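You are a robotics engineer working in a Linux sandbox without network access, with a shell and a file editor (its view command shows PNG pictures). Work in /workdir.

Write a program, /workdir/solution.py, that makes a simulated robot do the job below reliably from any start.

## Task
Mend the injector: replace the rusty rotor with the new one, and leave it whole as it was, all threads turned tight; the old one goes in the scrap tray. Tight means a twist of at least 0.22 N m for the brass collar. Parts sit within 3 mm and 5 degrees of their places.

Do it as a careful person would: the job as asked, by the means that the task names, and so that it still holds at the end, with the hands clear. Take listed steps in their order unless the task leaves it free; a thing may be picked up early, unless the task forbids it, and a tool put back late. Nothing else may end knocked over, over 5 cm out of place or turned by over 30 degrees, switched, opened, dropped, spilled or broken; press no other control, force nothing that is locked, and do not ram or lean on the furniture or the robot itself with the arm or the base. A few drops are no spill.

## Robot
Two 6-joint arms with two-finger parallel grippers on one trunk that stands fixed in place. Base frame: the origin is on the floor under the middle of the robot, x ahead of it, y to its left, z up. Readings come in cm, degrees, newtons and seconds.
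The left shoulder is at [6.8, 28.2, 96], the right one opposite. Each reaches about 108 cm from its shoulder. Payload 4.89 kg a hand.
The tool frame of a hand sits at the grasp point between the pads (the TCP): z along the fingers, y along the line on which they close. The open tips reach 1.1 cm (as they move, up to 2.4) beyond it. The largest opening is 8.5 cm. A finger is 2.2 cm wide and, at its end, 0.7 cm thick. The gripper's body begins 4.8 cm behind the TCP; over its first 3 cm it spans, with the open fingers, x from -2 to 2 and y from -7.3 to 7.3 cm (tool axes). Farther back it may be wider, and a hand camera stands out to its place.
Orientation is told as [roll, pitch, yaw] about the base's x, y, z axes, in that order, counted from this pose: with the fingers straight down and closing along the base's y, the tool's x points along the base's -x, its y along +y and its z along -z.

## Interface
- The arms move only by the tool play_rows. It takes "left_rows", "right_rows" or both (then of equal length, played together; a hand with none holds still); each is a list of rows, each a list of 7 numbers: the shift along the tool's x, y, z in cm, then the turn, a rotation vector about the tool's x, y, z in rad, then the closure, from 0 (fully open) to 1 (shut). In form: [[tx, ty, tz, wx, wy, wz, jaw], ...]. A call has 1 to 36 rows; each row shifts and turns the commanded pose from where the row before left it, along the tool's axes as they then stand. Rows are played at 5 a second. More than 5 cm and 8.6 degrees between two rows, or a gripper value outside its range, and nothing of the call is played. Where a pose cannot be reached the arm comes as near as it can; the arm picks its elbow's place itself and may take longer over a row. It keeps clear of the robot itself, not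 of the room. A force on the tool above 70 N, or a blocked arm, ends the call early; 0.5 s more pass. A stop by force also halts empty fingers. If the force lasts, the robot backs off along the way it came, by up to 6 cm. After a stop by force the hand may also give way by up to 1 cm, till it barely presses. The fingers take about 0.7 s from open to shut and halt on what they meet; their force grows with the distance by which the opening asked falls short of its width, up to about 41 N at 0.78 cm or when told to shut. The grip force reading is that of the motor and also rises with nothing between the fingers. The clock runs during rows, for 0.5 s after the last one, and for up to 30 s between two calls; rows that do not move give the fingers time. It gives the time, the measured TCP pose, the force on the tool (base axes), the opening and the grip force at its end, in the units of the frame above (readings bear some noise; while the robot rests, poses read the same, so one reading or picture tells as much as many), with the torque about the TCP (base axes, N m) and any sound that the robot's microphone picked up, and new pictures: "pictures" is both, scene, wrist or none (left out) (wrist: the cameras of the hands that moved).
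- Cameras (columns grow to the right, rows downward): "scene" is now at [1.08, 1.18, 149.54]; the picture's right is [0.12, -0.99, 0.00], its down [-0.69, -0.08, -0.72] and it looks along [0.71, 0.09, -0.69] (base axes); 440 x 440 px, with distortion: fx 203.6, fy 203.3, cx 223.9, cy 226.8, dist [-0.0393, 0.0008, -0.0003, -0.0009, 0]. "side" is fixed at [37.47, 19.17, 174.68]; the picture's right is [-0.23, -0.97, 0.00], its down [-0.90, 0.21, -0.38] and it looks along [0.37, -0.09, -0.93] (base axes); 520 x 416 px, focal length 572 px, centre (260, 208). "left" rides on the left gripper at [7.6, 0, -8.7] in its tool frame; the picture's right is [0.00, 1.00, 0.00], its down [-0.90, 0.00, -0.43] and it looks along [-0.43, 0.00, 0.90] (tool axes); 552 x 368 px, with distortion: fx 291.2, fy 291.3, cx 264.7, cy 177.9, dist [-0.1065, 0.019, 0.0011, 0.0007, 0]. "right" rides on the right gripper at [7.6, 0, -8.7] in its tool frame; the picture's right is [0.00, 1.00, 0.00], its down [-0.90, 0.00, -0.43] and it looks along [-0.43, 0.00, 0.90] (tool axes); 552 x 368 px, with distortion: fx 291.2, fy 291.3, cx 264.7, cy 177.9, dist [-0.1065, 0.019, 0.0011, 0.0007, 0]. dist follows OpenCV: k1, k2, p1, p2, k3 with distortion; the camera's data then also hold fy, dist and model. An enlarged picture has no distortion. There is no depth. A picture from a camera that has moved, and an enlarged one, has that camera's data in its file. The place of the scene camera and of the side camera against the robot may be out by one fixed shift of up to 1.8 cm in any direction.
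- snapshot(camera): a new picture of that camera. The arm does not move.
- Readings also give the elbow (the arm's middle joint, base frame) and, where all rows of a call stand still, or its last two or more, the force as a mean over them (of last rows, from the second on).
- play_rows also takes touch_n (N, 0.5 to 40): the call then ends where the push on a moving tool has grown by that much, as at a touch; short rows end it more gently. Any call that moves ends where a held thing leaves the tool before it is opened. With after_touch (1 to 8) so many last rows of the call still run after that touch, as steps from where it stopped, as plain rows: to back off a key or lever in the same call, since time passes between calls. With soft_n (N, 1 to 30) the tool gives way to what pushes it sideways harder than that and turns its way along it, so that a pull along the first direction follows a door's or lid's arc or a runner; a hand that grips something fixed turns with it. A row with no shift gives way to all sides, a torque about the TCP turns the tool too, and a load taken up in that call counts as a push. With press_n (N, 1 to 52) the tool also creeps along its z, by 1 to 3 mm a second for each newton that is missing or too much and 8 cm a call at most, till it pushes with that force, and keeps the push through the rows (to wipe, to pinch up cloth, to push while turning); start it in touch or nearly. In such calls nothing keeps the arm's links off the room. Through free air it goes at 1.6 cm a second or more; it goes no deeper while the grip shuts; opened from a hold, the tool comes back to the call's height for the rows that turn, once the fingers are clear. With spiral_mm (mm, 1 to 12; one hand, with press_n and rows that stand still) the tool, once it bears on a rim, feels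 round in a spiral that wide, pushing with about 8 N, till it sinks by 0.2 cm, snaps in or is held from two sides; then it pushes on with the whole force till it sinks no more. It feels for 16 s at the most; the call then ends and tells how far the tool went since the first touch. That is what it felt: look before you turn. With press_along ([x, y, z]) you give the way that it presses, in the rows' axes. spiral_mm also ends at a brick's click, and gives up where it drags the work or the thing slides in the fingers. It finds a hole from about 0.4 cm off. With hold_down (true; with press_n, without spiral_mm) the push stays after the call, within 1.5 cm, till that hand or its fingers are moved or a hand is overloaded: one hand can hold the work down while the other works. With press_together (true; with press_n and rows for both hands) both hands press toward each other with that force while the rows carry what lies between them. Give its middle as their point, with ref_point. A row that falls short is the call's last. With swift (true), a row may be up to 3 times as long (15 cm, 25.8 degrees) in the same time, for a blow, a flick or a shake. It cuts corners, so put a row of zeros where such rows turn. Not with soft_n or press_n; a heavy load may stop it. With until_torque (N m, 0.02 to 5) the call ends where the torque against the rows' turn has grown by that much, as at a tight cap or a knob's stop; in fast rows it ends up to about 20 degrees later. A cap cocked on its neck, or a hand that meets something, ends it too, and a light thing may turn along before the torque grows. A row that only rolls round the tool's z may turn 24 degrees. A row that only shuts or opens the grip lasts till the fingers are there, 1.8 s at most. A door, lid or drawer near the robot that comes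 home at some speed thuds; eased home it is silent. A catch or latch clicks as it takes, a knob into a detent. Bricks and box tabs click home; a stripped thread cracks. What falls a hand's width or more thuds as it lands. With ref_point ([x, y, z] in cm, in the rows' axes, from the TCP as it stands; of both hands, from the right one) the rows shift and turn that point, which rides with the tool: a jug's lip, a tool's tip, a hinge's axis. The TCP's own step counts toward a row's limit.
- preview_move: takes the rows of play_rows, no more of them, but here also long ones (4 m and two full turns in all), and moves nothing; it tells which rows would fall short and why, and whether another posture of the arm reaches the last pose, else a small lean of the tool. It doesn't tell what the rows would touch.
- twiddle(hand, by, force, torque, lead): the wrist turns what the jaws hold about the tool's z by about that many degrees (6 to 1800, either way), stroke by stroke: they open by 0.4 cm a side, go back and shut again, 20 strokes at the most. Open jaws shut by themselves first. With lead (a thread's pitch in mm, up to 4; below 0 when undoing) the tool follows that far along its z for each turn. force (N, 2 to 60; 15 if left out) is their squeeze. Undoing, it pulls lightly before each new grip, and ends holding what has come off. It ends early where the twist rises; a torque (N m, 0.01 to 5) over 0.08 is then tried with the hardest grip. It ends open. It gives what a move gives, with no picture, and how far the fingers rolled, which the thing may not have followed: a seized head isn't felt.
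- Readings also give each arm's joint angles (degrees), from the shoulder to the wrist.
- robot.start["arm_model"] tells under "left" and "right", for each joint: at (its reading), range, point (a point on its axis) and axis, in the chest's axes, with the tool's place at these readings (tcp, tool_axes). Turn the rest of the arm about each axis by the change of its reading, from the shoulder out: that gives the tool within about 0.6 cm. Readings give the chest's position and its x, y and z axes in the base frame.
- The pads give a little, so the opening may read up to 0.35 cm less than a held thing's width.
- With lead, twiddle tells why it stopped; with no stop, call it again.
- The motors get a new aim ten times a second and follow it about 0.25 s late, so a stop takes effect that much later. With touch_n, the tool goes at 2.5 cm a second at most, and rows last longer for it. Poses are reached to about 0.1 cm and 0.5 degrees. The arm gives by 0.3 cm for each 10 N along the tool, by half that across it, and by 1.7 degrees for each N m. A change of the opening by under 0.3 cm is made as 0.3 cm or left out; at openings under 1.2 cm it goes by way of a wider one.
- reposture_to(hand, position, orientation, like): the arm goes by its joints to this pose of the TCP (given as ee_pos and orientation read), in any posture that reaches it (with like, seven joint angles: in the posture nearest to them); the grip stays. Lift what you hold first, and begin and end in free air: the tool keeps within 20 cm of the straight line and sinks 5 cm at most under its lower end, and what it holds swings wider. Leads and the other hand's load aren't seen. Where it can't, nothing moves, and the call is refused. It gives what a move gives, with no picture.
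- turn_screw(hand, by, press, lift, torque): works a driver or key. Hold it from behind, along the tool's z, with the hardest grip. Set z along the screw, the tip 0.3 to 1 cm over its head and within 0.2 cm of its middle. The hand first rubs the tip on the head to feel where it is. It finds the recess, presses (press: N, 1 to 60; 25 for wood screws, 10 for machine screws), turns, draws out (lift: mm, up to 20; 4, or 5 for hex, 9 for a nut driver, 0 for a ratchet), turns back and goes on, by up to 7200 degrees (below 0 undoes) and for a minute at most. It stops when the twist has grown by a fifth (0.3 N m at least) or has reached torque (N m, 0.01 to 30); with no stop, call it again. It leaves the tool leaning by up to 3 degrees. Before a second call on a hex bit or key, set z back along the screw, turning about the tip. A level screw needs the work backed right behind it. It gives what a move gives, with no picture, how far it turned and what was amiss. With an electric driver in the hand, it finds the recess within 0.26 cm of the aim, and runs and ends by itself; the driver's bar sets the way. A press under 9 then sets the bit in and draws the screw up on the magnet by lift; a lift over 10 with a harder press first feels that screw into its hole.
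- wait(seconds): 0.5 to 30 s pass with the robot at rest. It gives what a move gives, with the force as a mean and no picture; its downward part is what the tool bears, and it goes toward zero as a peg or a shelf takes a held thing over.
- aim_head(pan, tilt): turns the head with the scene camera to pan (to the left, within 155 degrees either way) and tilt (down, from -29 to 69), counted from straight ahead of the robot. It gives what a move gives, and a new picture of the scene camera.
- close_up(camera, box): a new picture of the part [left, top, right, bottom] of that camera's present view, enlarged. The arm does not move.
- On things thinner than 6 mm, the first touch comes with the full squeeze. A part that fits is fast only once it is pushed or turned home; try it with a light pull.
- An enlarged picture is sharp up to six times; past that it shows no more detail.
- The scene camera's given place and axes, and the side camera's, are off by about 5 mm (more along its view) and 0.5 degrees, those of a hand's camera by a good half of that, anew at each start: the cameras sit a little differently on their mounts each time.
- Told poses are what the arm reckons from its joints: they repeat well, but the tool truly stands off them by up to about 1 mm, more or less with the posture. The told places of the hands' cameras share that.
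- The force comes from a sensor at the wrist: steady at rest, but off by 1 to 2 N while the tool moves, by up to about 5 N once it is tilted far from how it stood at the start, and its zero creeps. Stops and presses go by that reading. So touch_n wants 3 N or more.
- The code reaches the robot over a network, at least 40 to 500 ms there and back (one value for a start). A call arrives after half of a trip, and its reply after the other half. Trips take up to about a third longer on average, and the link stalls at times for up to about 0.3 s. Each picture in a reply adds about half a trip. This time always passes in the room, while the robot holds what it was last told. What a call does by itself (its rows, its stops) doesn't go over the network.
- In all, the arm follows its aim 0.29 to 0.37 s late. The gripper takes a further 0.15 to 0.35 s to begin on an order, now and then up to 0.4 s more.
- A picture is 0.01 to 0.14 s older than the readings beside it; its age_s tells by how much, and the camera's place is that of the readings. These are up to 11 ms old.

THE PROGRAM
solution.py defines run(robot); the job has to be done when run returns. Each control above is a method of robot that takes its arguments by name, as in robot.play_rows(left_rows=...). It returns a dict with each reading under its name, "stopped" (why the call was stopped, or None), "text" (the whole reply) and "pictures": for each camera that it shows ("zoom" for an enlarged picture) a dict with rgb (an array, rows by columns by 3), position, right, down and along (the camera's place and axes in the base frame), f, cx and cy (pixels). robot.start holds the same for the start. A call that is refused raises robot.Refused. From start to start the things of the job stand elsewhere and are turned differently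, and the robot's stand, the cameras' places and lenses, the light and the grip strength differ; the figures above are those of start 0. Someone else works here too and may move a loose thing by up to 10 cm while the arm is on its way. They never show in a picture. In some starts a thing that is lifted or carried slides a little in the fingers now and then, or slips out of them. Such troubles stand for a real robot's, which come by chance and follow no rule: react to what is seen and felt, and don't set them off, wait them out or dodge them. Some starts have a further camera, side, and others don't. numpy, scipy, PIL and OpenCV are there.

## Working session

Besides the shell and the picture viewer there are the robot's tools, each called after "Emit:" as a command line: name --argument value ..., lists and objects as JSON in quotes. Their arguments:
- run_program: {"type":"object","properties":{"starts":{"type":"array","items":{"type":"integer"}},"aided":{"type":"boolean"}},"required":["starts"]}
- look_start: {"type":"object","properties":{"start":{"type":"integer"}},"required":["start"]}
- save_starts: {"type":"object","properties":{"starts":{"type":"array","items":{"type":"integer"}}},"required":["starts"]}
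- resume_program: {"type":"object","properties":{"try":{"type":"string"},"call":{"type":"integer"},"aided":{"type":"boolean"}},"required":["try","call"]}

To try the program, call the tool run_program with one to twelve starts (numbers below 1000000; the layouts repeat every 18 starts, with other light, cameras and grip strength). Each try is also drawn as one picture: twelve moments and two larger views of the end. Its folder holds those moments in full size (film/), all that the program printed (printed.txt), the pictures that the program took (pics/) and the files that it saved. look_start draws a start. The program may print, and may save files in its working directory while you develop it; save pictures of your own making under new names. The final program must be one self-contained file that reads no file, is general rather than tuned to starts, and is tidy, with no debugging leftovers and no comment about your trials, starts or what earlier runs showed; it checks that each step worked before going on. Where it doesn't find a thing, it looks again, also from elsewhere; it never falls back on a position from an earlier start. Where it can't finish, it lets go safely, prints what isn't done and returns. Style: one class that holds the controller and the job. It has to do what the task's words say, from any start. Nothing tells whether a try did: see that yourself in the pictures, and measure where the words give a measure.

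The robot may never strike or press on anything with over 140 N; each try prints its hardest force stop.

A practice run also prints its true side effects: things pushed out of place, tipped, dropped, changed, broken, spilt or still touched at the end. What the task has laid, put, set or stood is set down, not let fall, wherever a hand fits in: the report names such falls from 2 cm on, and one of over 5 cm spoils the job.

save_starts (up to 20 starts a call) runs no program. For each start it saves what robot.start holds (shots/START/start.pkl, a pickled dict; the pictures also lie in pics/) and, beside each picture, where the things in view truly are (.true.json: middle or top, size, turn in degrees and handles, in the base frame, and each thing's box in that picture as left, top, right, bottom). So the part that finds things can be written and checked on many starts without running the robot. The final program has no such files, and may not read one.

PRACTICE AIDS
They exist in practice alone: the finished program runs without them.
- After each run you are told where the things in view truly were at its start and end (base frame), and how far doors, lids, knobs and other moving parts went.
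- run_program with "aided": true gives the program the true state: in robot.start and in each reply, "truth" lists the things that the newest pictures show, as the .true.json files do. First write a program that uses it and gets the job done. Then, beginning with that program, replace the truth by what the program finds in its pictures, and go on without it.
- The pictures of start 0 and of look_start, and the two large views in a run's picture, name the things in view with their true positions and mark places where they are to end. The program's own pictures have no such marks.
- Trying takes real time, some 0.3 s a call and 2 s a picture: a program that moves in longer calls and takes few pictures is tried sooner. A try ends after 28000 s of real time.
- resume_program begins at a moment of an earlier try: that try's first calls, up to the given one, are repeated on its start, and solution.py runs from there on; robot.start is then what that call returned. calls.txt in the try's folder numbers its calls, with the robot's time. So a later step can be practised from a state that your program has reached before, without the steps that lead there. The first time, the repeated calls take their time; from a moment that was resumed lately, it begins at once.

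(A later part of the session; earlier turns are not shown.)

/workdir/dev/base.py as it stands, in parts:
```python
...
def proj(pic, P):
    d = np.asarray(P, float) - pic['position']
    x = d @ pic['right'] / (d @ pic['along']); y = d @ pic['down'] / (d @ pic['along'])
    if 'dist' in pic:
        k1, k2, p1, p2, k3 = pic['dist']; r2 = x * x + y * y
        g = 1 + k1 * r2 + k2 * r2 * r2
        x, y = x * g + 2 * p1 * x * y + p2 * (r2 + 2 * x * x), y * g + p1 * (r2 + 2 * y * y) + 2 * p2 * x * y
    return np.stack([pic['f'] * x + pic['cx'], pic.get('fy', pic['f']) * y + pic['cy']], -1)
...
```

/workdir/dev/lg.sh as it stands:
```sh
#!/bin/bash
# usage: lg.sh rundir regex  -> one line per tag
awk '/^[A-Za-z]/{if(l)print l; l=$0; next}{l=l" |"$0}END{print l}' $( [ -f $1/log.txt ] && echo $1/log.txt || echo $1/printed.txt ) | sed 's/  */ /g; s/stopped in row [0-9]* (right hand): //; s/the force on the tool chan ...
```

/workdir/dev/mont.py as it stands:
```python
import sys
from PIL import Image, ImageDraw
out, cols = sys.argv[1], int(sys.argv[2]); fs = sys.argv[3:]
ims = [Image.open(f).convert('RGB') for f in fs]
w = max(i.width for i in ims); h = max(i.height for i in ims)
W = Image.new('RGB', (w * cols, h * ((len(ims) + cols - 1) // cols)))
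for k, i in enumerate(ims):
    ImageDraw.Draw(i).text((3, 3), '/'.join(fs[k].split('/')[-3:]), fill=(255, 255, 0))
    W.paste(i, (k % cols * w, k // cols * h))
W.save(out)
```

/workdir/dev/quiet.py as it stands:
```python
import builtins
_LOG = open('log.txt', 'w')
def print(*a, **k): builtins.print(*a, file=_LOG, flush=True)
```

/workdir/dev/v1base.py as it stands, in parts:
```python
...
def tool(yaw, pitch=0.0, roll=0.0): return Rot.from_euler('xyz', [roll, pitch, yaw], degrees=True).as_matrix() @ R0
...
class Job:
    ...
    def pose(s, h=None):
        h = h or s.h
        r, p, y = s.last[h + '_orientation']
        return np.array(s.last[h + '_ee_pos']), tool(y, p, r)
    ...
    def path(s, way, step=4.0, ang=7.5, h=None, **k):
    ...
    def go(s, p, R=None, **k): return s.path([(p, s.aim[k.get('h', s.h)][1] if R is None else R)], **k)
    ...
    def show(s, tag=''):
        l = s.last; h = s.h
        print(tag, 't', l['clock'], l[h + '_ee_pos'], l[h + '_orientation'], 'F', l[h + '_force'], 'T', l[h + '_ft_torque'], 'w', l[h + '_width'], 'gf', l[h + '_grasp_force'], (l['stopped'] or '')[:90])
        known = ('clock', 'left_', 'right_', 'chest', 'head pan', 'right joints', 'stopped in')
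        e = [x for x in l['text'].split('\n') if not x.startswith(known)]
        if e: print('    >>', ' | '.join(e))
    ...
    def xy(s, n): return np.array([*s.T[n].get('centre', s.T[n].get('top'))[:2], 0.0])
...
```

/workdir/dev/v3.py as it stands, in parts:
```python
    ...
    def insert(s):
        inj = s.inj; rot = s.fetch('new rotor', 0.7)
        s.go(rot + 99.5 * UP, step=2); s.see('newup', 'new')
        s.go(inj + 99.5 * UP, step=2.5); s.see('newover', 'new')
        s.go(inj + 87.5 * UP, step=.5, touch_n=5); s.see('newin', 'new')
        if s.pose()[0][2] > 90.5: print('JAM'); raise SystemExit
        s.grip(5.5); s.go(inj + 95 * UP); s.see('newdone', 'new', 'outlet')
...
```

```bash
cd /workdir && dev/lg.sh runs/012_start24 'newup|newover|LOST|STOP|above|gripped' | cut -c1-420; python3 dev/mont.py /tmp/m.png 3 shots/{0,3,7,11,14,16}/pics/000_scene.png
```

```text
above t 77.1 [67.25, -2.83, 96.28] [0.0, -0.1, 0.1] F [0.2, 0.0, -0.6] T [-0.01, 0.03, -0.03] w 6.48 gf 0.0 | outlet [67.2, -2.8, 88.6] yaw -135.0 tilt 0 [85.8, 91.4] rel [0.1 0. 7.7]
gripped t 84.7 [67.25, -2.8, 89.95] [0.0, -0.1, 0.1] F [-0.1, 0.0, 0.0] T [-0.04, -0.02, -0.01] w 3.17 gf 41.4 | outlet [67.2, -2.8, 88.6] yaw -135.0 tilt 0 [85.8, 91.4] rel [0.1 0. 1.3] | collar [67.2, -2.8, 86.3] yaw 135.0 tilt 0 [85.2, 87.4] rel [0.1 0. 3.6]
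above t 137.4 [56.92, -13.83, 90.22] [0.1, -0.1, 0.1] F [0.0, 0.3, 0.1] T [-0.05, 0.01, 0.0] w 6.55 gf 0.0 | new rotor [56.9, -13.8, 79.6] yaw -135.0 tilt 0 [74.0, 85.2] rel [ 0. 0. 10.6]
gripped t 144.0 [56.93, -13.85, 85.96] [0.0, -0.2, 0.1] F [-0.2, -0.1, 0.3] T [-0.01, -0.02, 0.0] w 1.8 gf 42.3 | new rotor [56.9, -13.8, 79.6] yaw -135.0 tilt 0 [74.0, 85.2] rel [0.1 0.1 6.4] | collar [53.2, 0.2, 75.1] yaw 136.0 tilt 0 [74.0, 76.2] rel [ 3.7 14.1 10.8]
newup t 146.9 [56.9, -13.83, 99.51] [0.1, -0.2, 0.1] F [-0.2, 0.0, -2.4] T [0.0, -0.03, -0.03] w 1.8 gf 41.6 | new rotor [56.9, -13.8, 93.2] yaw -135.0 tilt 0 [87.5, 98.8] rel [0. 0. 6.3]
newover t 149.8 [67.2, -2.79, 99.51] [0.1, -0.1, 0.1] F [-0.7, -0.5, -2.3] T [0.07, -0.12, 0.0] w 1.8 gf 41.8 | new rotor [67.2, -2.8, 93.1] yaw -135.0 tilt 0 [87.5, 98.8] rel [ 0. -0. 6.4]
STOP t 153.5 [67.13, -2.81, 93.47] [0.1, -0.1, 0.1] F [-0.1, -0.3, 0.0] T [0.06, -0.03, 0.02] w 0.0 gf 33.1 the held thing left the tool; the commanded pose is now th
LOST t 153.5 [67.13, -2.81, 93.47] [0.1, -0.1, 0.1] F [-0.1, -0.3, 0.0] T [0.06, -0.03, 0.02] w 0.0 gf 33.1 the held thing left the tool; the commanded pose is now th | new rotor [67.2, -2.8, 82.6] yaw -134.0 tilt 1 [77.0, 88.2] rel [-0.1 -0. 10.9] | outlet [53.3, 0.2, 76.8] yaw -134.0 tilt 0 [74.0, 79.6] rel [13.9 3. 16.7] | collar [53.2, 0.2, 75.1] yaw 136.0 tilt 0 [74.0, 76.2] rel [14. 3. 18.4] | rusty rotor [65.9
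LOST2 t 161.9 [62.22, -2.81, 103.95] [0.1, -0.2, 0.1] F [-0.3, 0.3, 0.0] T [-0.03, -0.03, -0.02] w 8.52 gf 0.0 | new rotor [67.2, -2.8, 82.6] yaw -134.0 tilt 0 [77.0, 88.2] rel [-4.9 -0. 21.4] | outlet [53.3, 0.2, 76.8] yaw -134.0 tilt 0 [74.0, 79.6] rel [ 9. 3. 27.1] | collar [53.2, 0.2, 75.1] yaw 136.0 tilt 0 [74.0, 76.2] rel [ 9.1 3. 28.8] | rusty rotor [65.9, 16.1, 75.4] yaw 151.0 tilt 90 [74.0, 76.9] rel [-3.6 1
above t 166.9 [67.22, -2.74, 93.2] [0.1, -0.1, 0.1] F [-0.5, 0.0, 0.0] T [0.02, -0.07, -0.01] w 6.53 gf 0.0 | new rotor [67.2, -2.8, 82.6] yaw -134.0 tilt 0 [77.0, 88.2] rel [ 0. -0.1 10.6]
gripped t 173.3 [67.27, -2.74, 88.96] [0.1, -0.1, 0.1] F [0.2, 0.4, 0.6] T [-0.06, 0.05, -0.02] w 1.8 gf 42.1 | new rotor [67.2, -2.7, 82.6] yaw -134.0 tilt 0 [77.0, 88.2] rel [0.1 0. 6.4] | collar [53.2, 0.2, 75.1] yaw 136.0 tilt 0 [74.0, 76.2] rel [14.1 2.9 13.8]
newup t 175.9 [67.23, -2.76, 99.57] [0.1, -0.2, 0.1] F [0.1, 0.1, -2.9] T [0.0, 0.01, -0.02] w 1.8 gf 41.4 | new rotor [67.1, -2.8, 93.2] yaw -134.0 tilt 0 [87.6, 98.8] rel [ 0.2 -0.1 6.4]
newover t 177.7 [67.22, -2.77, 99.53] [0.1, -0.2, 0.1] F [-0.2, 0.3, -2.8] T [-0.03, -0.03, -0.02] w 1.8 gf 41.6 | new rotor [67.1, -2.8, 93.2] yaw -134.0 tilt 0 [87.6, 98.8] rel [ 0.1 -0. 6.3]
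above t 192.8 [53.29, 0.18, 84.64] [0.0, 0.3, 0.1] F [-0.3, 0.1, 0.0] T [-0.03, -0.05, -0.02] w 6.53 gf 0.0 | outlet [53.3, 0.2, 76.8] yaw -134.0 tilt 0 [74.0, 79.6] rel [-0.1 0. 7.8]
gripped t 200.3 [53.27, 0.2, 78.54] [0.0, 0.1, 0.1] F [-0.7, 0.1, 2.7] T [-0.13, -0.03, 0.01] w 3.17 gf 41.3 | outlet [53.3, 0.2, 76.8] yaw -134.0 tilt 0 [74.0, 79.6] rel [-0. -0. 1.7] | collar [53.2, 0.1, 75.1] yaw 136.0 tilt 0 [74.0, 76.2] rel [ 0.1 -0.1 3.4]
```

View /tmp/m.png

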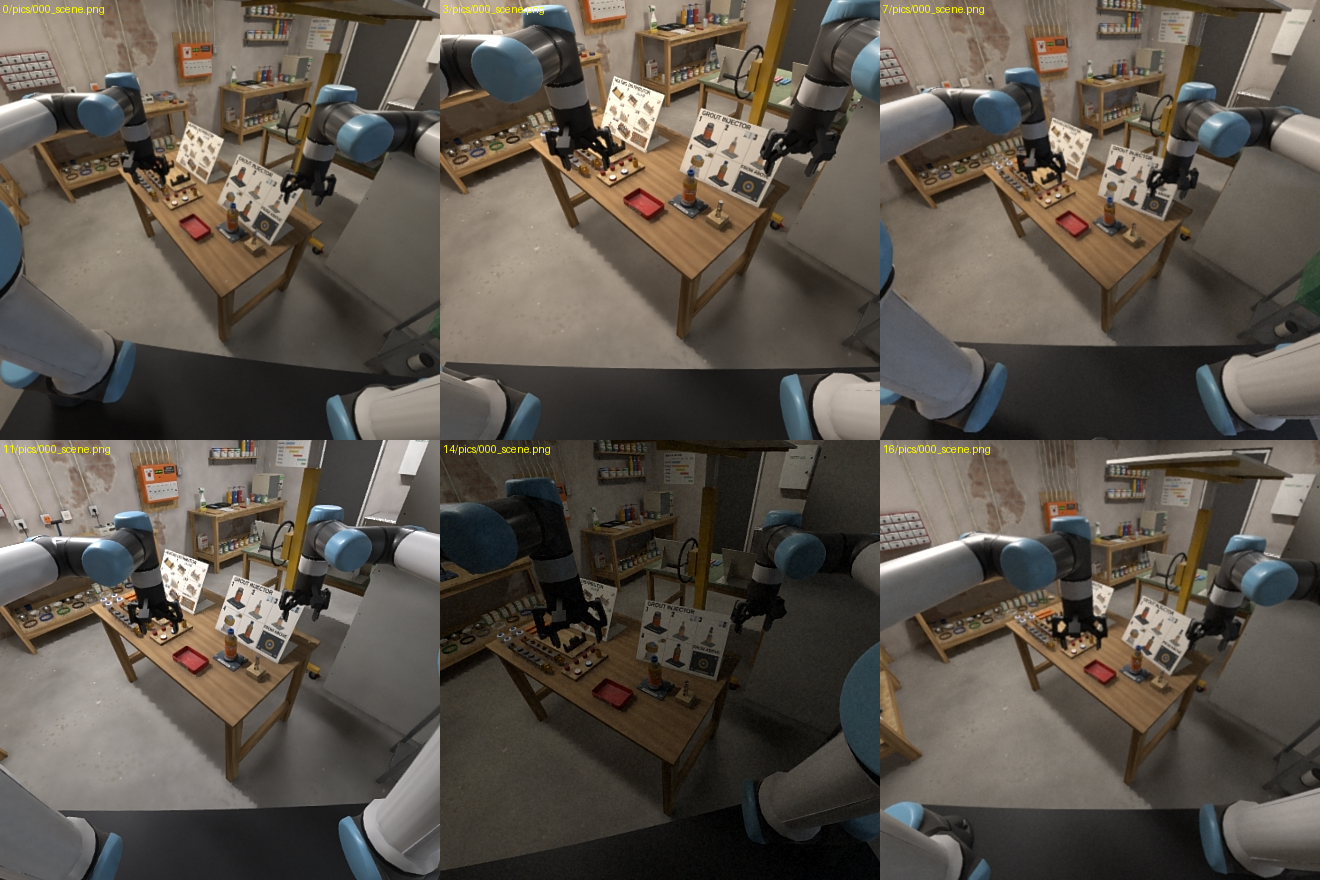

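```bash
cd /workdir && python3 dev/mont.py /tmp/m.png 3 shots/{0,3,7,11,14,16,1,2,5}/pics/000_right.png; python3 dev/mont.py /tmp/m2.png 3 runs/012_start14/{01,02,05,06,07,08,09,11,12,15,17,18}_*.png
```

```text
(no output)
```

View /tmp/m.png

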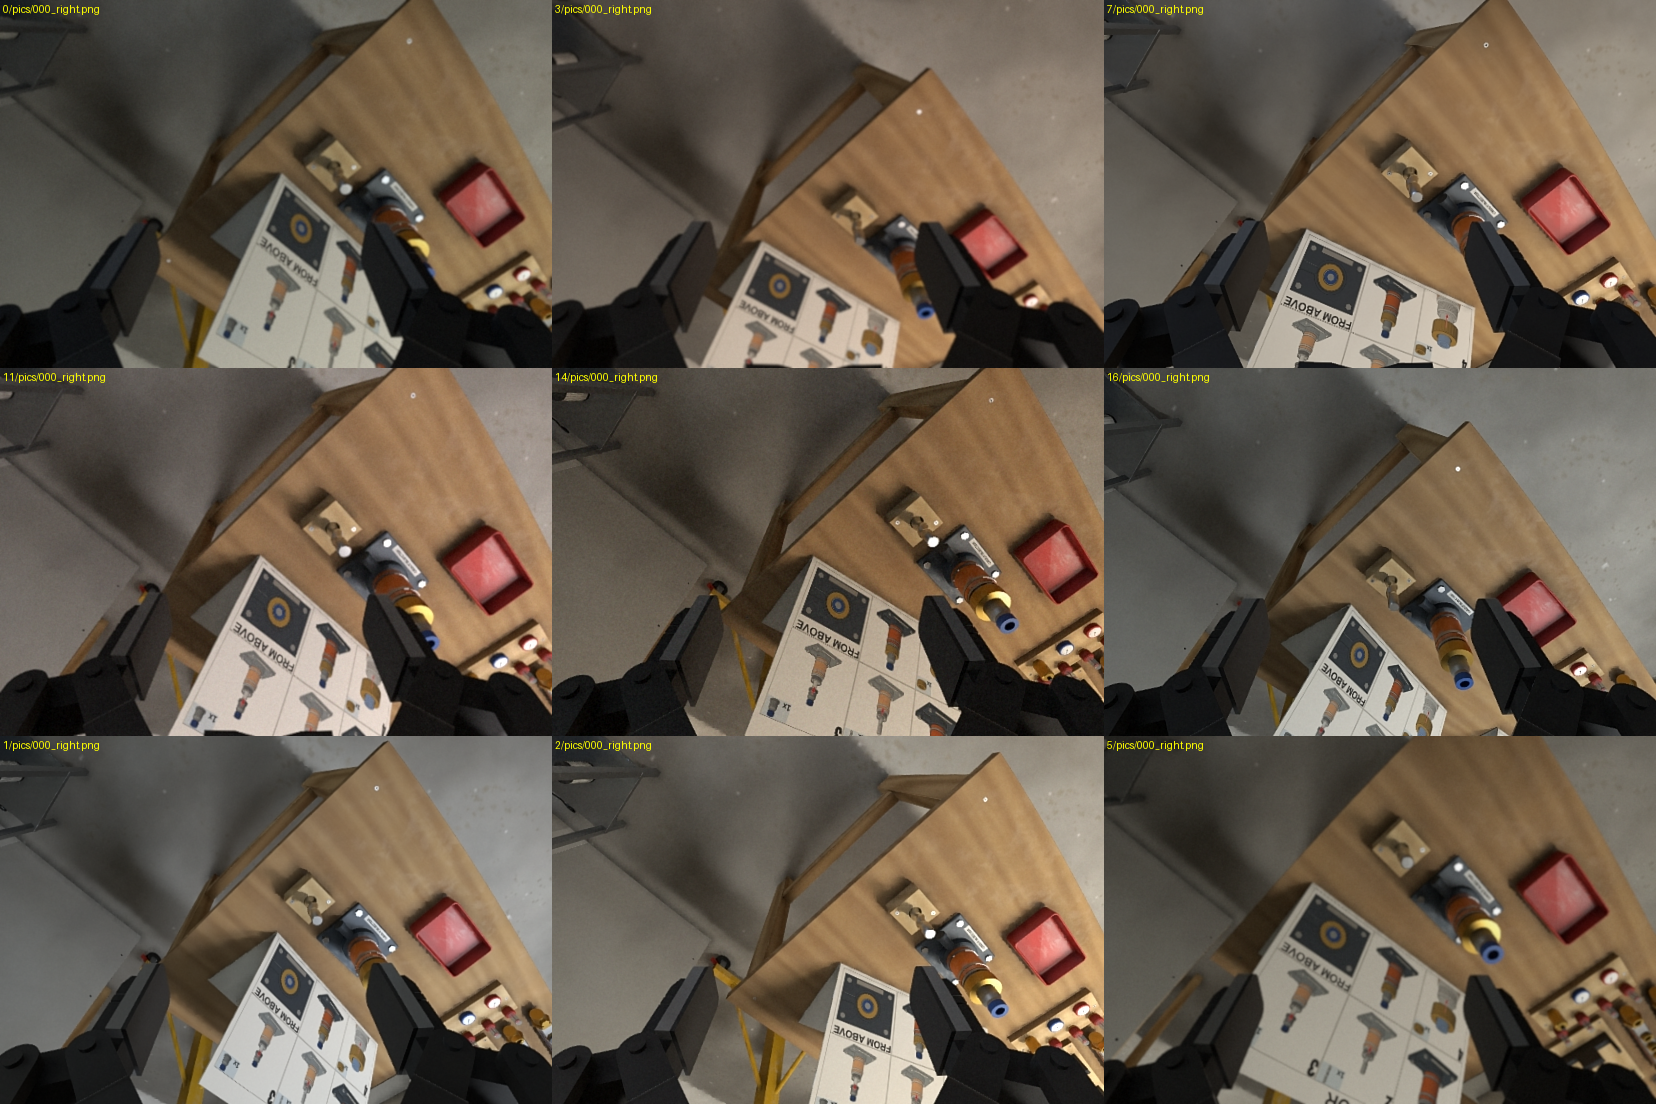

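View /tmp/m2.png

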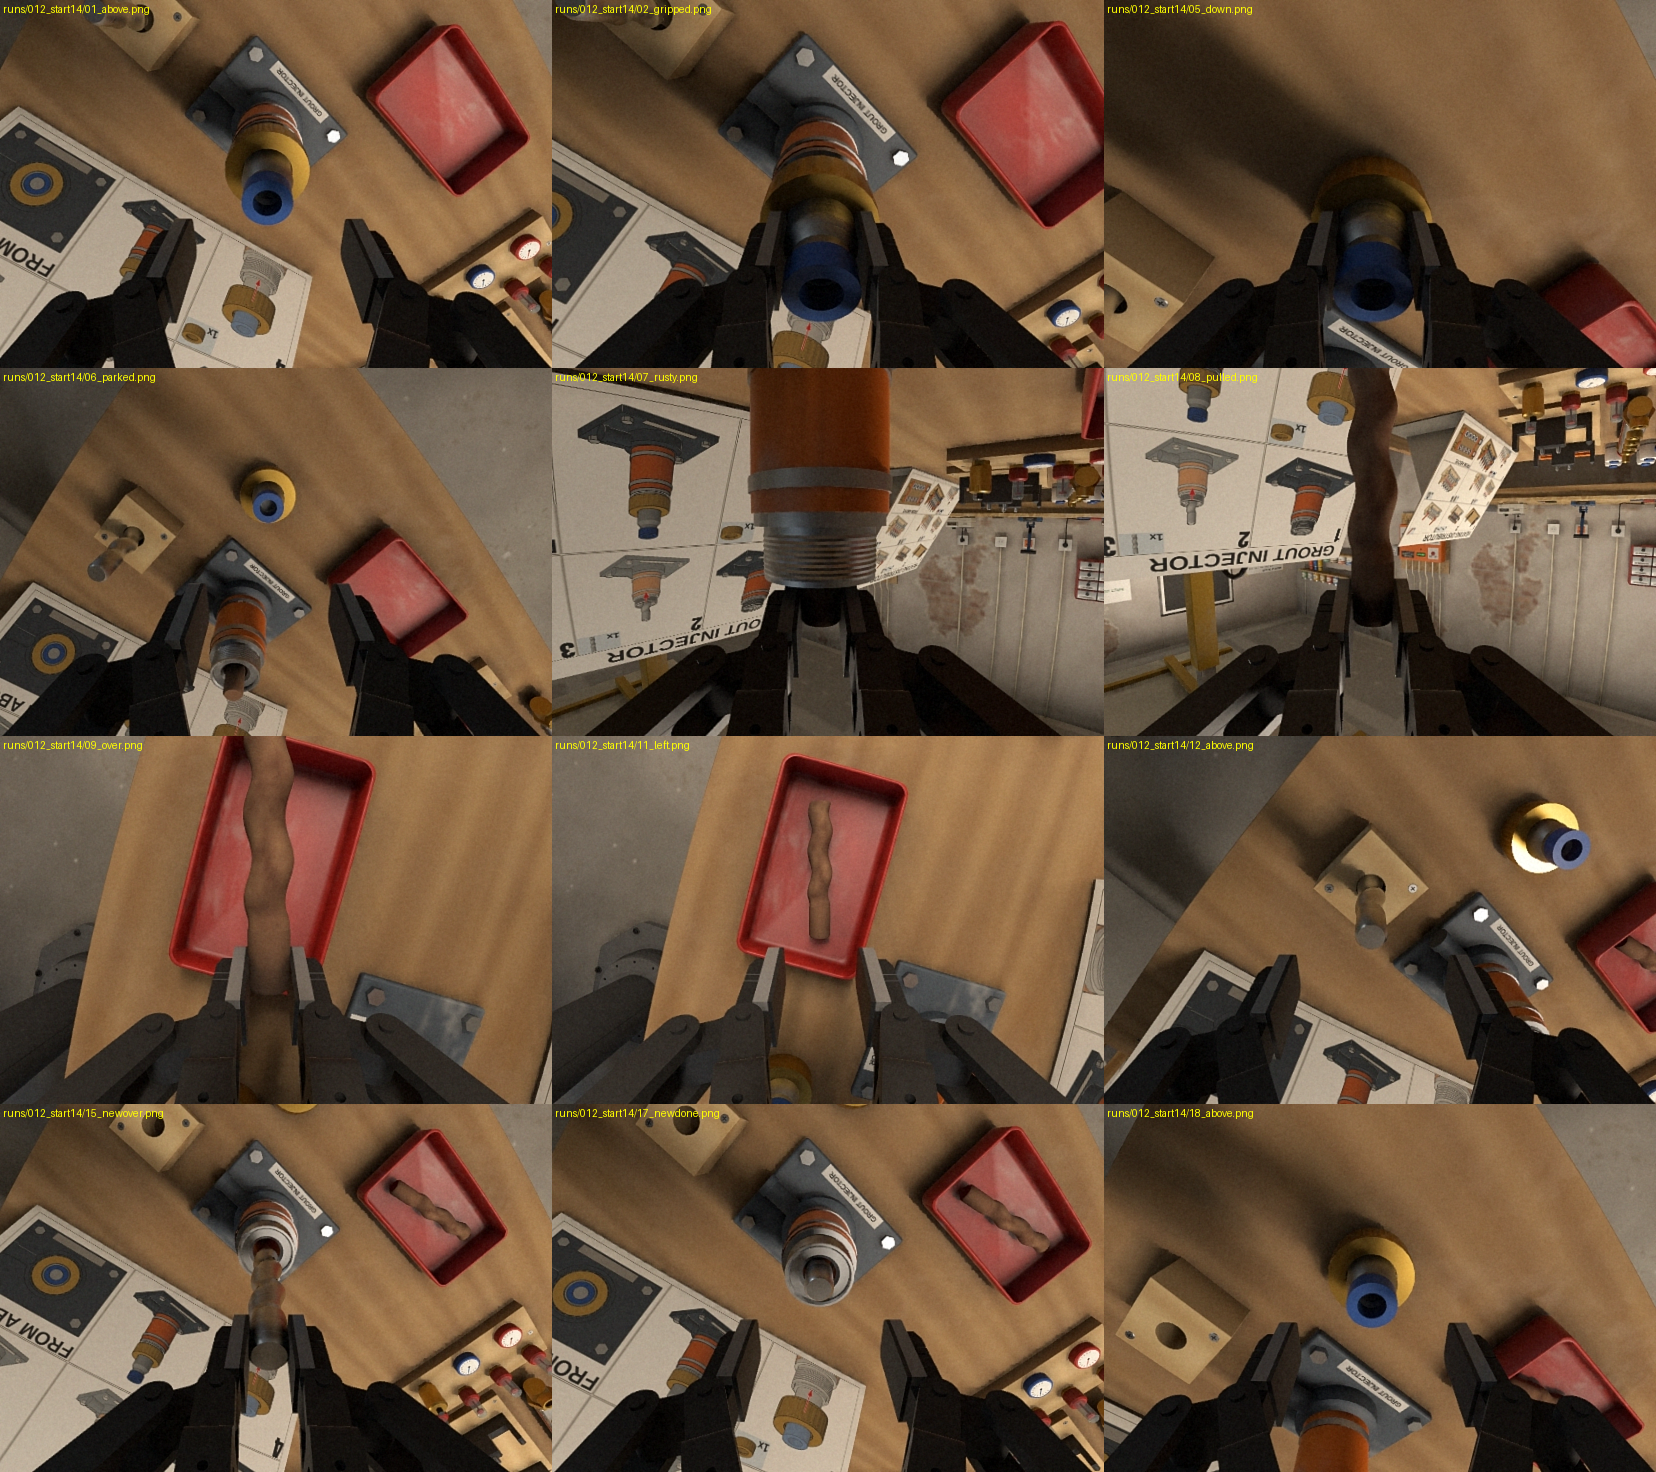

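```bash
cd /workdir
cat > dev/gather.py <<'E'
    def keep(s, tag):
        r = s.r.snapshot(camera='right')
        s.V.append((tag, r['pictures']['right'], s.pose(), r['truth'])); s.show(tag)
    def job(s):
        s.V = []
        s.T = {t['name']: t for t in s.r.start['truth']}
        inj = s.xy('brass collar'); rot = s.xy('new rotor')
        s.go([42, 45, 115], h='left')
        for p in ([55, -15, 116], [65, 5, 116], [70, -20, 116]):
            s.go(p, tool(0)); s.keep('over')
        inj = inj + np.random.default_rng(int(inj[0] * 100)).normal(0, .4, 3) * [1, 1, 0]
        s.go(inj + [-4, 0, 108], tool(0)); s.keep('mid')
        s.go(inj + [-10, 0, 108], tool(0)); s.keep('mid')
        s.go(inj + [-4, -8, 108], tool(0)); s.keep('mid')
        s.go(inj + [-4, 10, 108], tool(0)); s.keep('mid')
        for yaw, pitch in ((0, 0), (0, -35), (75, 0), (165, 0), (75, 0), (-15, 0), (-105, 0)):
            R = tool(yaw, pitch)
            s.go(inj + 91.4 * UP - 5 * R[:, 2], R); s.keep('ring')
        s.go(inj + 100 * UP, tool(0))
        for yaw in (0, 75, -15, -90):
            s.go(rot + 96 * UP, tool(yaw)); s.keep('rotor')
        s.go(rot + 96 * UP, tool(0))
        for yaw in (0, -45):
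            s.go(rot + 90 * UP, tool(yaw)); s.keep('rotor2')
        s.go(rot + 105 * UP)
        pickle.dump((s.V, s.r.start), open('views.pkl', 'wb'))
def run(robot): Job(robot).job()
E
cat dev/quiet.py dev/v1base.py dev/gather.py > solution.py; cat shots/0/pics/000_right.json; python3 -c "
import json;[print(t) for t in json.load(open('shots/0/pics/000_scene.true.json'))]" | cut -c1-260
```

```text
{"position": [45.47, -18.03, 120.28], "right": [-0.0019, 1.0, -0.001], "down": [0.9021, 0.0021, 0.4314], "along": [0.4314, -0.0001, -0.9021], "f": 291.2, "cx": 264.7, "cy": 177.9, "fy": 291.3, "dist": [-0.1065, 0.019, 0.0011, 0.0007, 0], "model": "radial", "age_s": 0.034}time_s
things
```

Emit:
run_program --starts '[0,1,2,3,4,5,6,7,8,9,10,11]' --aided true

```text
start 0: the program ran to its end; ended at 56 s after 44 calls; force stops 0; side effects: none; picture: runs/013_start0/film.png
truly, at the start (base frame, cm): new rotor middle [64.0, -6.7, 79.6], turned -135.0 degrees; injector outlet middle [74.2, 4.2, 88.6], turned -135.0 degrees; brass collar middle [74.2, 4.2, 85.7], turned -135.0 degrees; worm scrap top [72.8, 23.3, 74.4], turned -133.0 degrees; scrap tray middle [72.8, 23.3, 75.7], turned -133.0 degrees
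truly, at the end (base frame, cm): new rotor middle [64.0, -6.7, 79.6], turned -135.0 degrees; injector outlet middle [74.2, 4.2, 88.6], turned -135.0 degrees; brass collar middle [74.2, 4.2, 85.7], turned -135.0 degrees; worm scrap top [72.8, 23.3, 74.4], turned -133.0 degrees; injector leaflet middle [88.1, -6.6, 87.3], turned -135.0 degrees; scrap tray middle [72.8, 23.3, 75.7], turned -133.0 degrees

start 1: the program ran to its end; ended at 68 s after 44 calls; force stops 0; side effects: none; picture: runs/013_start1/film.png
truly, at the start (base frame, cm): new rotor middle [64.0, -13.8, 79.6], turned -135.0 degrees; injector outlet middle [74.2, -2.8, 88.6], turned -135.0 degrees; brass collar middle [74.2, -2.8, 85.7], turned -135.0 degrees; worm scrap top [72.8, 16.2, 74.4], turned -133.0 degrees
truly, at the end (base frame, cm): new rotor middle [64.0, -13.8, 79.6], turned -135.0 degrees; injector outlet middle [74.2, -2.8, 88.6], turned -135.0 degrees; brass collar middle [74.2, -2.8, 85.7], turned -135.0 degrees; worm scrap top [72.8, 16.2, 74.4], turned -133.0 degrees; injector leaflet middle [94.3, -13.7, 87.3], turned -141.0 degrees; scrap tray middle [72.8, 16.2, 75.7], turned -133.0 degrees

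start 2: the program ran to its end; ended at 72 s after 44 calls; force stops 0; side effects: none; picture: runs/013_start2/film.png
truly, at the start (base frame, cm): new rotor middle [67.5, -31.5, 79.6], turned -135.0 degrees; injector outlet middle [77.8, -20.5, 88.6], turned -135.0 degrees; brass collar middle [77.8, -20.5, 85.7], turned -135.0 degrees; worm scrap top [76.4, -1.4, 74.4], turned -133.0 degrees
truly, at the end (base frame, cm): new rotor middle [67.5, -31.5, 79.6], turned -135.0 degrees; injector outlet middle [77.8, -20.5, 88.6], turned -135.0 degrees; brass collar middle [77.8, -20.5, 85.7], turned -135.0 degrees; worm scrap top [76.4, -1.4, 74.4], turned -133.0 degrees; injector leaflet middle [98.8, -30.2, 87.3], turned -119.0 degrees; scrap tray middle [76.4, -1.4, 75.7], turned -133.0 degrees

start 3: the program ran to its end; ended at 63 s after 44 calls; force stops 0; side effects: none; picture: runs/013_start3/film.png
truly, at the start (base frame, cm): new rotor middle [71.1, -20.9, 79.6], turned -135.0 degrees; injector outlet middle [81.3, -9.9, 88.6], turned -135.0 degrees; brass collar middle [81.3, -9.9, 85.7], turned -135.0 degrees; worm scrap top [79.9, 9.2, 74.4], turned -133.0 degrees
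truly, at the end (base frame, cm): new rotor middle [71.1, -20.9, 79.6], turned -135.0 degrees; injector outlet middle [81.3, -9.9, 88.6], turned -135.0 degrees; brass collar middle [81.3, -9.9, 85.7], turned -135.0 degrees; worm scrap top [79.9, 9.2, 74.4], turned -133.0 degrees; injector leaflet middle [99.9, -29.2, 87.3], turned -129.0 degrees; scrap tray middle [79.9, 9.2, 75.7], turned -133.0 degrees

start 4: the program ran to its end; ended at 63 s after 44 calls; force stops 0; side effects: none; picture: runs/013_start4/film.png
truly, at the start (base frame, cm): new rotor middle [71.1, -20.9, 79.6], turned -135.0 degrees; injector outlet middle [81.3, -9.9, 88.6], turned -135.0 degrees; brass collar middle [81.3, -9.9, 85.7], turned -135.0 degrees; worm scrap top [79.9, 9.2, 74.4], turned -133.0 degrees
truly, at the end (base frame, cm): new rotor middle [71.1, -20.9, 79.6], turned -135.0 degrees; injector outlet middle [81.3, -9.9, 88.6], turned -135.0 degrees; brass collar middle [81.3, -9.9, 85.7], turned -135.0 degrees; worm scrap top [79.9, 9.2, 74.4], turned -133.0 degrees; injector leaflet middle [101.1, -30.2, 87.3], turned -130.0 degrees; scrap tray middle [79.9, 9.2, 75.7], turned -133.0 degrees

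start 5: the program ran to its end; ended at 77 s after 44 calls; force stops 0; side effects: none; picture: runs/013_start5/film.png
truly, at the start (base frame, cm): new rotor middle [53.4, -17.3, 79.6], turned -135.0 degrees; injector outlet middle [63.6, -6.4, 88.6], turned -135.0 degrees; brass collar middle [63.6, -6.4, 85.7], turned -135.0 degrees; worm scrap top [62.2, 12.7, 74.4], turned -133.0 degrees; injector leaflet middle [80.6, -22.0, 87.3], turned -129.0 degrees; scrap tray middle [62.2, 12.7, 75.7], turned -133.0 degrees
truly, at the end (base frame, cm): new rotor middle [53.4, -17.3, 79.6], turned -135.0 degrees; injector outlet middle [63.6, -6.4, 88.6], turned -135.0 degrees; brass collar middle [63.6, -6.4, 85.7], turned -135.0 degrees; worm scrap top [62.2, 12.7, 74.4], turned -133.0 degrees; injector leaflet middle [80.6, -22.0, 87.3], turned -129.0 degrees; scrap tray middle [62.2, 12.7, 75.7], turned -133.0 degrees

start 6: the program ran to its end; ended at 74 s after 44 calls; force stops 0; side effects: none; picture: runs/013_start6/film.png
truly, at the start (base frame, cm): new rotor middle [56.9, -13.8, 79.6], turned -135.0 degrees; injector outlet middle [67.2, -2.8, 88.6], turned -135.0 degrees; brass collar middle [67.2, -2.8, 85.7], turned -135.0 degrees; worm scrap top [65.8, 16.2, 74.4], turned -133.0 degrees
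truly, at the end (base frame, cm): new rotor middle [56.9, -13.8, 79.6], turned -135.0 degrees; injector outlet middle [67.2, -2.8, 88.6], turned -135.0 degrees; brass collar middle [67.2, -2.8, 85.7], turned -135.0 degrees; worm scrap top [65.8, 16.2, 74.4], turned -133.0 degrees; injector leaflet middle [91.9, -10.7, 87.3], turned -120.0 degrees; scrap tray middle [65.8, 16.2, 75.7], turned -133.0 degrees

start 7: the program ran to its end; ended at 78 s after 44 calls; force stops 0; side effects: none; picture: runs/013_start7/film.png
truly, at the start (base frame, cm): new rotor middle [64.0, -13.8, 79.6], turned -135.0 degrees; injector outlet middle [74.2, -2.8, 88.6], turned -135.0 degrees; brass collar middle [74.2, -2.8, 85.7], turned -135.0 degrees; worm scrap top [72.8, 16.2, 74.4], turned -133.0 degrees; scrap tray middle [72.8, 16.2, 75.7], turned -133.0 degrees
truly, at the end (base frame, cm): new rotor middle [64.0, -13.8, 79.6], turned -135.0 degrees; injector outlet middle [74.2, -2.8, 88.6], turned -135.0 degrees; brass collar middle [74.2, -2.8, 85.7], turned -135.0 degrees; worm scrap top [72.8, 16.2, 74.4], turned -133.0 degrees; injector leaflet middle [96.2, -19.1, 87.3], turned -121.0 degrees; scrap tray middle [72.8, 16.2, 75.7], turned -133.0 degrees

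start 8: the program crashed; ended at 16 s after 14 calls; force stops 0; side effects: none; picture: runs/013_start8/film.png
truly, at the start (base frame, cm): new rotor middle [71.1, -13.8, 79.6], turned -135.0 degrees; injector outlet middle [81.3, -2.8, 88.6], turned -135.0 degrees; brass collar middle [81.3, -2.8, 85.7], turned -135.0 degrees; worm scrap top [79.9, 16.2, 74.4], turned -133.0 degrees
truly, at the end (base frame, cm): new rotor middle [71.1, -13.8, 79.6], turned -135.0 degrees; injector outlet middle [81.3, -2.8, 88.6], turned -135.0 degrees; brass collar middle [81.3, -2.8, 85.7], turned -135.0 degrees; worm scrap top [79.9, 16.2, 74.4], turned -133.0 degrees; scrap tray middle [79.9, 16.2, 75.7], turned -133.0 degrees; injector leaflet middle [94.2, -16.8, 87.3], turned -131.0 degrees
Traceback (most recent call last):
  File "solution.py", line 97, in run
    def run(robot): Job(robot).job()
                    ~~~~~~~~~~~~~~^^
  File "solution.py", line 85, in job
    s.go(inj + [-4, 10, 108], tool(0)); s.keep('mid')
    ~~~~^^^^^^^^^^^^^^^^^^^^^^^^^^^^^^
  File "solution.py", line 44, in go
    def go(s, p, R=None, **k): return s.path([(p, s.aim[k.get('h', s.h)][1] if R is None else R)], **k)
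                                      ~~~~~~^^^^^^^^^^^^^^^^^^^^^^^^^^^^^^^^^^^^^^^^^^^^^^^^^^^^^^^^^^^
  File "solution.py", line 41, in path
    s.show('REACH'); raise Lost()
                     ^^^^^^^^^^^^
<run_path>.Lost

start 9: the program ran to its end; ended at 75 s after 44 calls; force stops 0; side effects: none; picture: runs/013_start9/film.png
truly, at the start (base frame, cm): new rotor middle [71.1, -20.9, 79.6], turned -135.0 degrees; injector outlet middle [81.3, -9.9, 88.6], turned -135.0 degrees; brass collar middle [81.3, -9.9, 85.7], turned -135.0 degrees; worm scrap top [79.9, 9.2, 74.4], turned -133.0 degrees
truly, at the end (base frame, cm): new rotor middle [71.1, -20.9, 79.6], turned -135.0 degrees; injector outlet middle [81.3, -9.9, 88.6], turned -135.0 degrees; brass collar middle [81.3, -9.9, 85.7], turned -135.0 degrees; worm scrap top [79.9, 9.2, 74.4], turned -133.0 degrees; injector leaflet middle [96.8, -22.6, 87.3], turned -126.0 degrees; scrap tray middle [79.9, 9.2, 75.7], turned -133.0 degrees

start 10: the program ran to its end; ended at 59 s after 44 calls; force stops 0; side effects: none; picture: runs/013_start10/film.png
truly, at the start (base frame, cm): new rotor middle [67.5, -24.4, 79.6], turned -135.0 degrees; injector outlet middle [77.8, -13.4, 88.6], turned -135.0 degrees; brass collar middle [77.8, -13.4, 85.7], turned -135.0 degrees; worm scrap top [76.4, 5.7, 74.4], turned -133.0 degrees; scrap tray middle [76.4, 5.7, 75.7], turned -133.0 degrees
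truly, at the end (base frame, cm): new rotor middle [67.5, -24.4, 79.6], turned -135.0 degrees; injector outlet middle [77.8, -13.4, 88.6], turned -135.0 degrees; brass collar middle [77.8, -13.4, 85.7], turned -135.0 degrees; worm scrap top [76.4, 5.7, 74.4], turned -133.0 degrees; injector leaflet middle [95.7, -26.2, 87.3], turned -144.0 degrees; scrap tray middle [76.4, 5.7, 75.7], turned -133.0 degrees

start 11: the program crashed; ended at 15 s after 14 calls; force stops 0; side effects: none; picture: runs/013_start11/film.png
truly, at the start (base frame, cm): new rotor middle [71.1, -13.8, 79.6], turned -135.0 degrees; injector outlet middle [81.3, -2.8, 88.6], turned -135.0 degrees; brass collar middle [81.3, -2.8, 85.7], turned -135.0 degrees; worm scrap top [79.9, 16.2, 74.4], turned -133.0 degrees; scrap tray middle [79.9, 16.2, 75.7], turned -133.0 degrees
truly, at the end (base frame, cm): new rotor middle [71.1, -13.8, 79.6], turned -135.0 degrees; injector outlet middle [81.3, -2.8, 88.6], turned -135.0 degrees; brass collar middle [81.3, -2.8, 85.7], turned -135.0 degrees; worm scrap top [79.9, 16.2, 74.4], turned -133.0 degrees; scrap tray middle [79.9, 16.2, 75.7], turned -133.0 degrees; injector leaflet middle [98.9, -16.7, 87.3], turned -135.0 degrees
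Traceback (most recent call last):
  File "solution.py", line 97, in run
    def run(robot): Job(robot).job()
                    ~~~~~~~~~~~~~~^^
  File "solution.py", line 85, in job
    s.go(inj + [-4, 10, 108], tool(0)); s.keep('mid')
    ~~~~^^^^^^^^^^^^^^^^^^^^^^^^^^^^^^
  File "solution.py", line 44, in go
    def go(s, p, R=None, **k): return s.path([(p, s.aim[k.get('h', s.h)][1] if R is None else R)], **k)
                                      ~~~~~~^^^^^^^^^^^^^^^^^^^^^^^^^^^^^^^^^^^^^^^^^^^^^^^^^^^^^^^^^^^
  File "solution.py", line 41, in path
    s.show('REACH'); raise Lost()
                     ^^^^^^^^^^^^
<run_path>.Lost
```

```bash
cd /workdir && cat > dev/data.py <<'E'
import pickle, glob, numpy as np, cv2, sys
sys.path.insert(0, '/workdir/dev')
from base import proj
def load():
    out = {}
    for f in glob.glob('/workdir/runs/013_start*/views.pkl'):
        n = int(f.split('start')[1].split('/')[0]); V, st = pickle.load(open(f, 'rb'))
        T = {t['name']: t for t in st['truth']}
        out[n] = (V, st, T)
    return dict(sorted(out.items()))
E
python3 - <<'E'
import sys; sys.path.insert(0,'dev')
from data import *
D=load()
for n,(V,st,T) in D.items():
    inj=np.array(T['brass collar']['centre']); inj[2]=0; rot=np.array(T['new rotor']['centre']); rot[2]=0
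    tray=np.array(T['worm scrap']['top'])
    for tag,pic,pose,tr in [V[3],V[7]]:
        hsv=cv2.cvtColor(cv2.GaussianBlur(pic['rgb'],(0,0),.8),cv2.COLOR_RGB2HSV_FULL).astype(float); hsv[...,0]*=360/256
        def c(P):
            u=np.round(proj(pic,P)).astype(int)
            if not(0<=u[0]<hsv.shape[1] and 0<=u[1]<hsv.shape[0]): return '-'
            return '%3d/%3d/%3d'%tuple(hsv[u[1],u[0]])
        print(n,tag,pic['rgb'].shape,round(pic['f']),'blue',c(inj+[0,1,91.4]),c(inj+[-1.3,0,90.9]),'brass',c(inj+[0,2.3,86.8]),'org',c(inj+[-2.8,0,80.5]),'wood',c(inj+[-12,3,74]),'tray',c(tray),c(tray+[3.4,-3.3,3.1]),'blk',c(rot+[-2.5,0,78]),'head',c(rot+[0,0,85.2]))
V,st,T=D[0]
print(T['new rotor'],T['worm scrap'])
ims=[v[1]['rgb'][:,:,::-1] for v in V]
ims+= [np.zeros_like(ims[0])]*(20-len(ims))
cv2.imwrite('/tmp/m.png',cv2.resize(np.vstack([np.hstack(ims[i*4:i*4+4]) for i in range(5)]),None,fx=.8,fy=.8,interpolation=cv2.INTER_AREA))
E
```

```text
0 mid (368, 552, 3) 291 blue 219/142/145 222/147/ 92 brass  42/158/191 org  19/155/ 87 wood  32/113/135 tray   5/105/196   4/172/138 blk  37/106/145 head  90/  9/ 58
0 ring (368, 552, 3) 291 blue 220/149/125 222/157/ 65 brass  42/162/184 org  19/154/ 81 wood - tray   4/116/169   5/154/141 blk - head 203/ 23/ 55
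1 mid (368, 552, 3) 291 blue 222/153/183 254/ 18/ 57 brass  43/148/216 org  18/123/102 wood  30/ 96/148 tray 357/ 88/224   0/139/160 blk  37/ 88/159 head 119/  4/ 69
1 ring (368, 552, 3) 291 blue 220/158/163 230/ 64/ 52 brass  43/147/224 org  18/159/ 82 wood - tray 357/100/210 358/117/175 blk - head 195/ 15/ 69
2 mid (368, 552, 3) 291 blue 225/ 76/124 232/ 82/ 50 brass  40/146/187 org  16/160/ 99 wood  30/119/144 tray   4/107/208   4/163/149 blk  36/113/154 head  33/ 29/ 62
2 ring (368, 552, 3) 291 blue 219/145/137 233/ 90/ 51 brass  40/164/205 org  19/156/108 wood - tray   5/115/215   4/127/179 blk - head 240/  8/ 68
3 mid (368, 552, 3) 291 blue 220/138/137 223/128/102 brass  37/170/189 org  16/172/ 86 wood  28/127/130 tray   5/117/196   4/178/145 blk  33/118/145 head  26/ 50/ 56
3 ring (368, 552, 3) 291 blue 220/144/101 225/125/ 47 brass  37/170/197 org  16/165/ 85 wood - tray   4/128/183   4/152/153 blk - head -
4 mid (368, 552, 3) 291 blue 220/133/128 223/135/ 64 brass  39/168/194 org  19/185/ 95 wood  29/123/141 tray   7/114/204   4/172/150 blk  36/114/157 head  32/ 44/ 64
4 ring (368, 552, 3) 291 blue 219/144/ 94 226/114/ 49 brass  39/168/204 org  19/182/ 98 wood - tray   5/124/191   4/152/156 blk - head -
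5 mid (368, 552, 3) 291 blue 246/ 30/ 85  32/ 87/ 50 brass  40/142/151 org  18/ 93/ 55 wood  32/116/117 tray   4/106/169   4/121/139 blk  36/110/132 head  37/ 54/ 52
5 ring (368, 552, 3) 291 blue 244/ 40/ 77  33/ 78/ 46 brass  42/160/193 org  15/ 56/ 55 wood - tray   4/117/175   4/128/145 blk - head  60/ 13/ 57
6 mid (368, 552, 3) 291 blue 222/135/147 222/139/108 brass  40/158/198 org  18/157/ 99 wood  30/117/142 tray   4/106/207   4/164/149 blk  36/111/149 head  45/ 33/ 62
6 ring (368, 552, 3) 291 blue 219/147/146 222/135/ 66 brass  42/161/214 org  19/153/100 wood  30/119/139 tray   4/119/197   4/155/163 blk - head  60/ 13/ 60
7 mid (368, 552, 3) 291 blue 220/134/150 223/151/ 81 brass  40/162/205 org  19/170/102 wood  30/119/150 tray   5/108/219   4/179/155 blk  35/107/159 head  29/ 15/ 69
7 ring (368, 552, 3) 291 blue 220/145/151 227/134/ 63 brass  40/164/221 org  19/168/109 wood - tray   5/118/212   4/147/165 blk - head 217/ 27/ 75
9 mid (368, 552, 3) 291 blue 219/131/121 219/131/117 brass  39/174/180 org  19/145/ 79 wood  29/134/129 tray   7/130/190   9/162/110 blk  35/118/145 head  42/ 46/ 55
9 ring (368, 552, 3) 291 blue 219/136/103 219/158/ 63 brass  39/173/201 org  22/121/ 74 wood - tray   5/149/194   8/192/122 blk - head -
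10 mid (368, 552, 3) 291 blue 220/130/143 282/ 42/ 43 brass  37/173/205 org  18/166/ 89 wood  28/137/154 tray   7/123/228   4/191/151 blk  30/130/161 head  25/ 57/ 63
10 ring (368, 552, 3) 291 blue 220/136/122 260/ 52/ 44 brass  37/178/208 org  18/178/ 86 wood - tray   7/132/221   5/154/179 blk - head  19/ 26/ 60
{'name': 'new rotor', 'centre': [64.0, -6.7, 79.6], 'size': [2.1, 2.1, 11.2], 'yaw': -135.0, 'tilt': 0, 'foot_top_z': [74.0, 85.2]} {'name': 'worm scrap', 'top': [72.8, 23.3, 74.4], 'size': [15.4, 9.4], 'yaw': -133.0}
```

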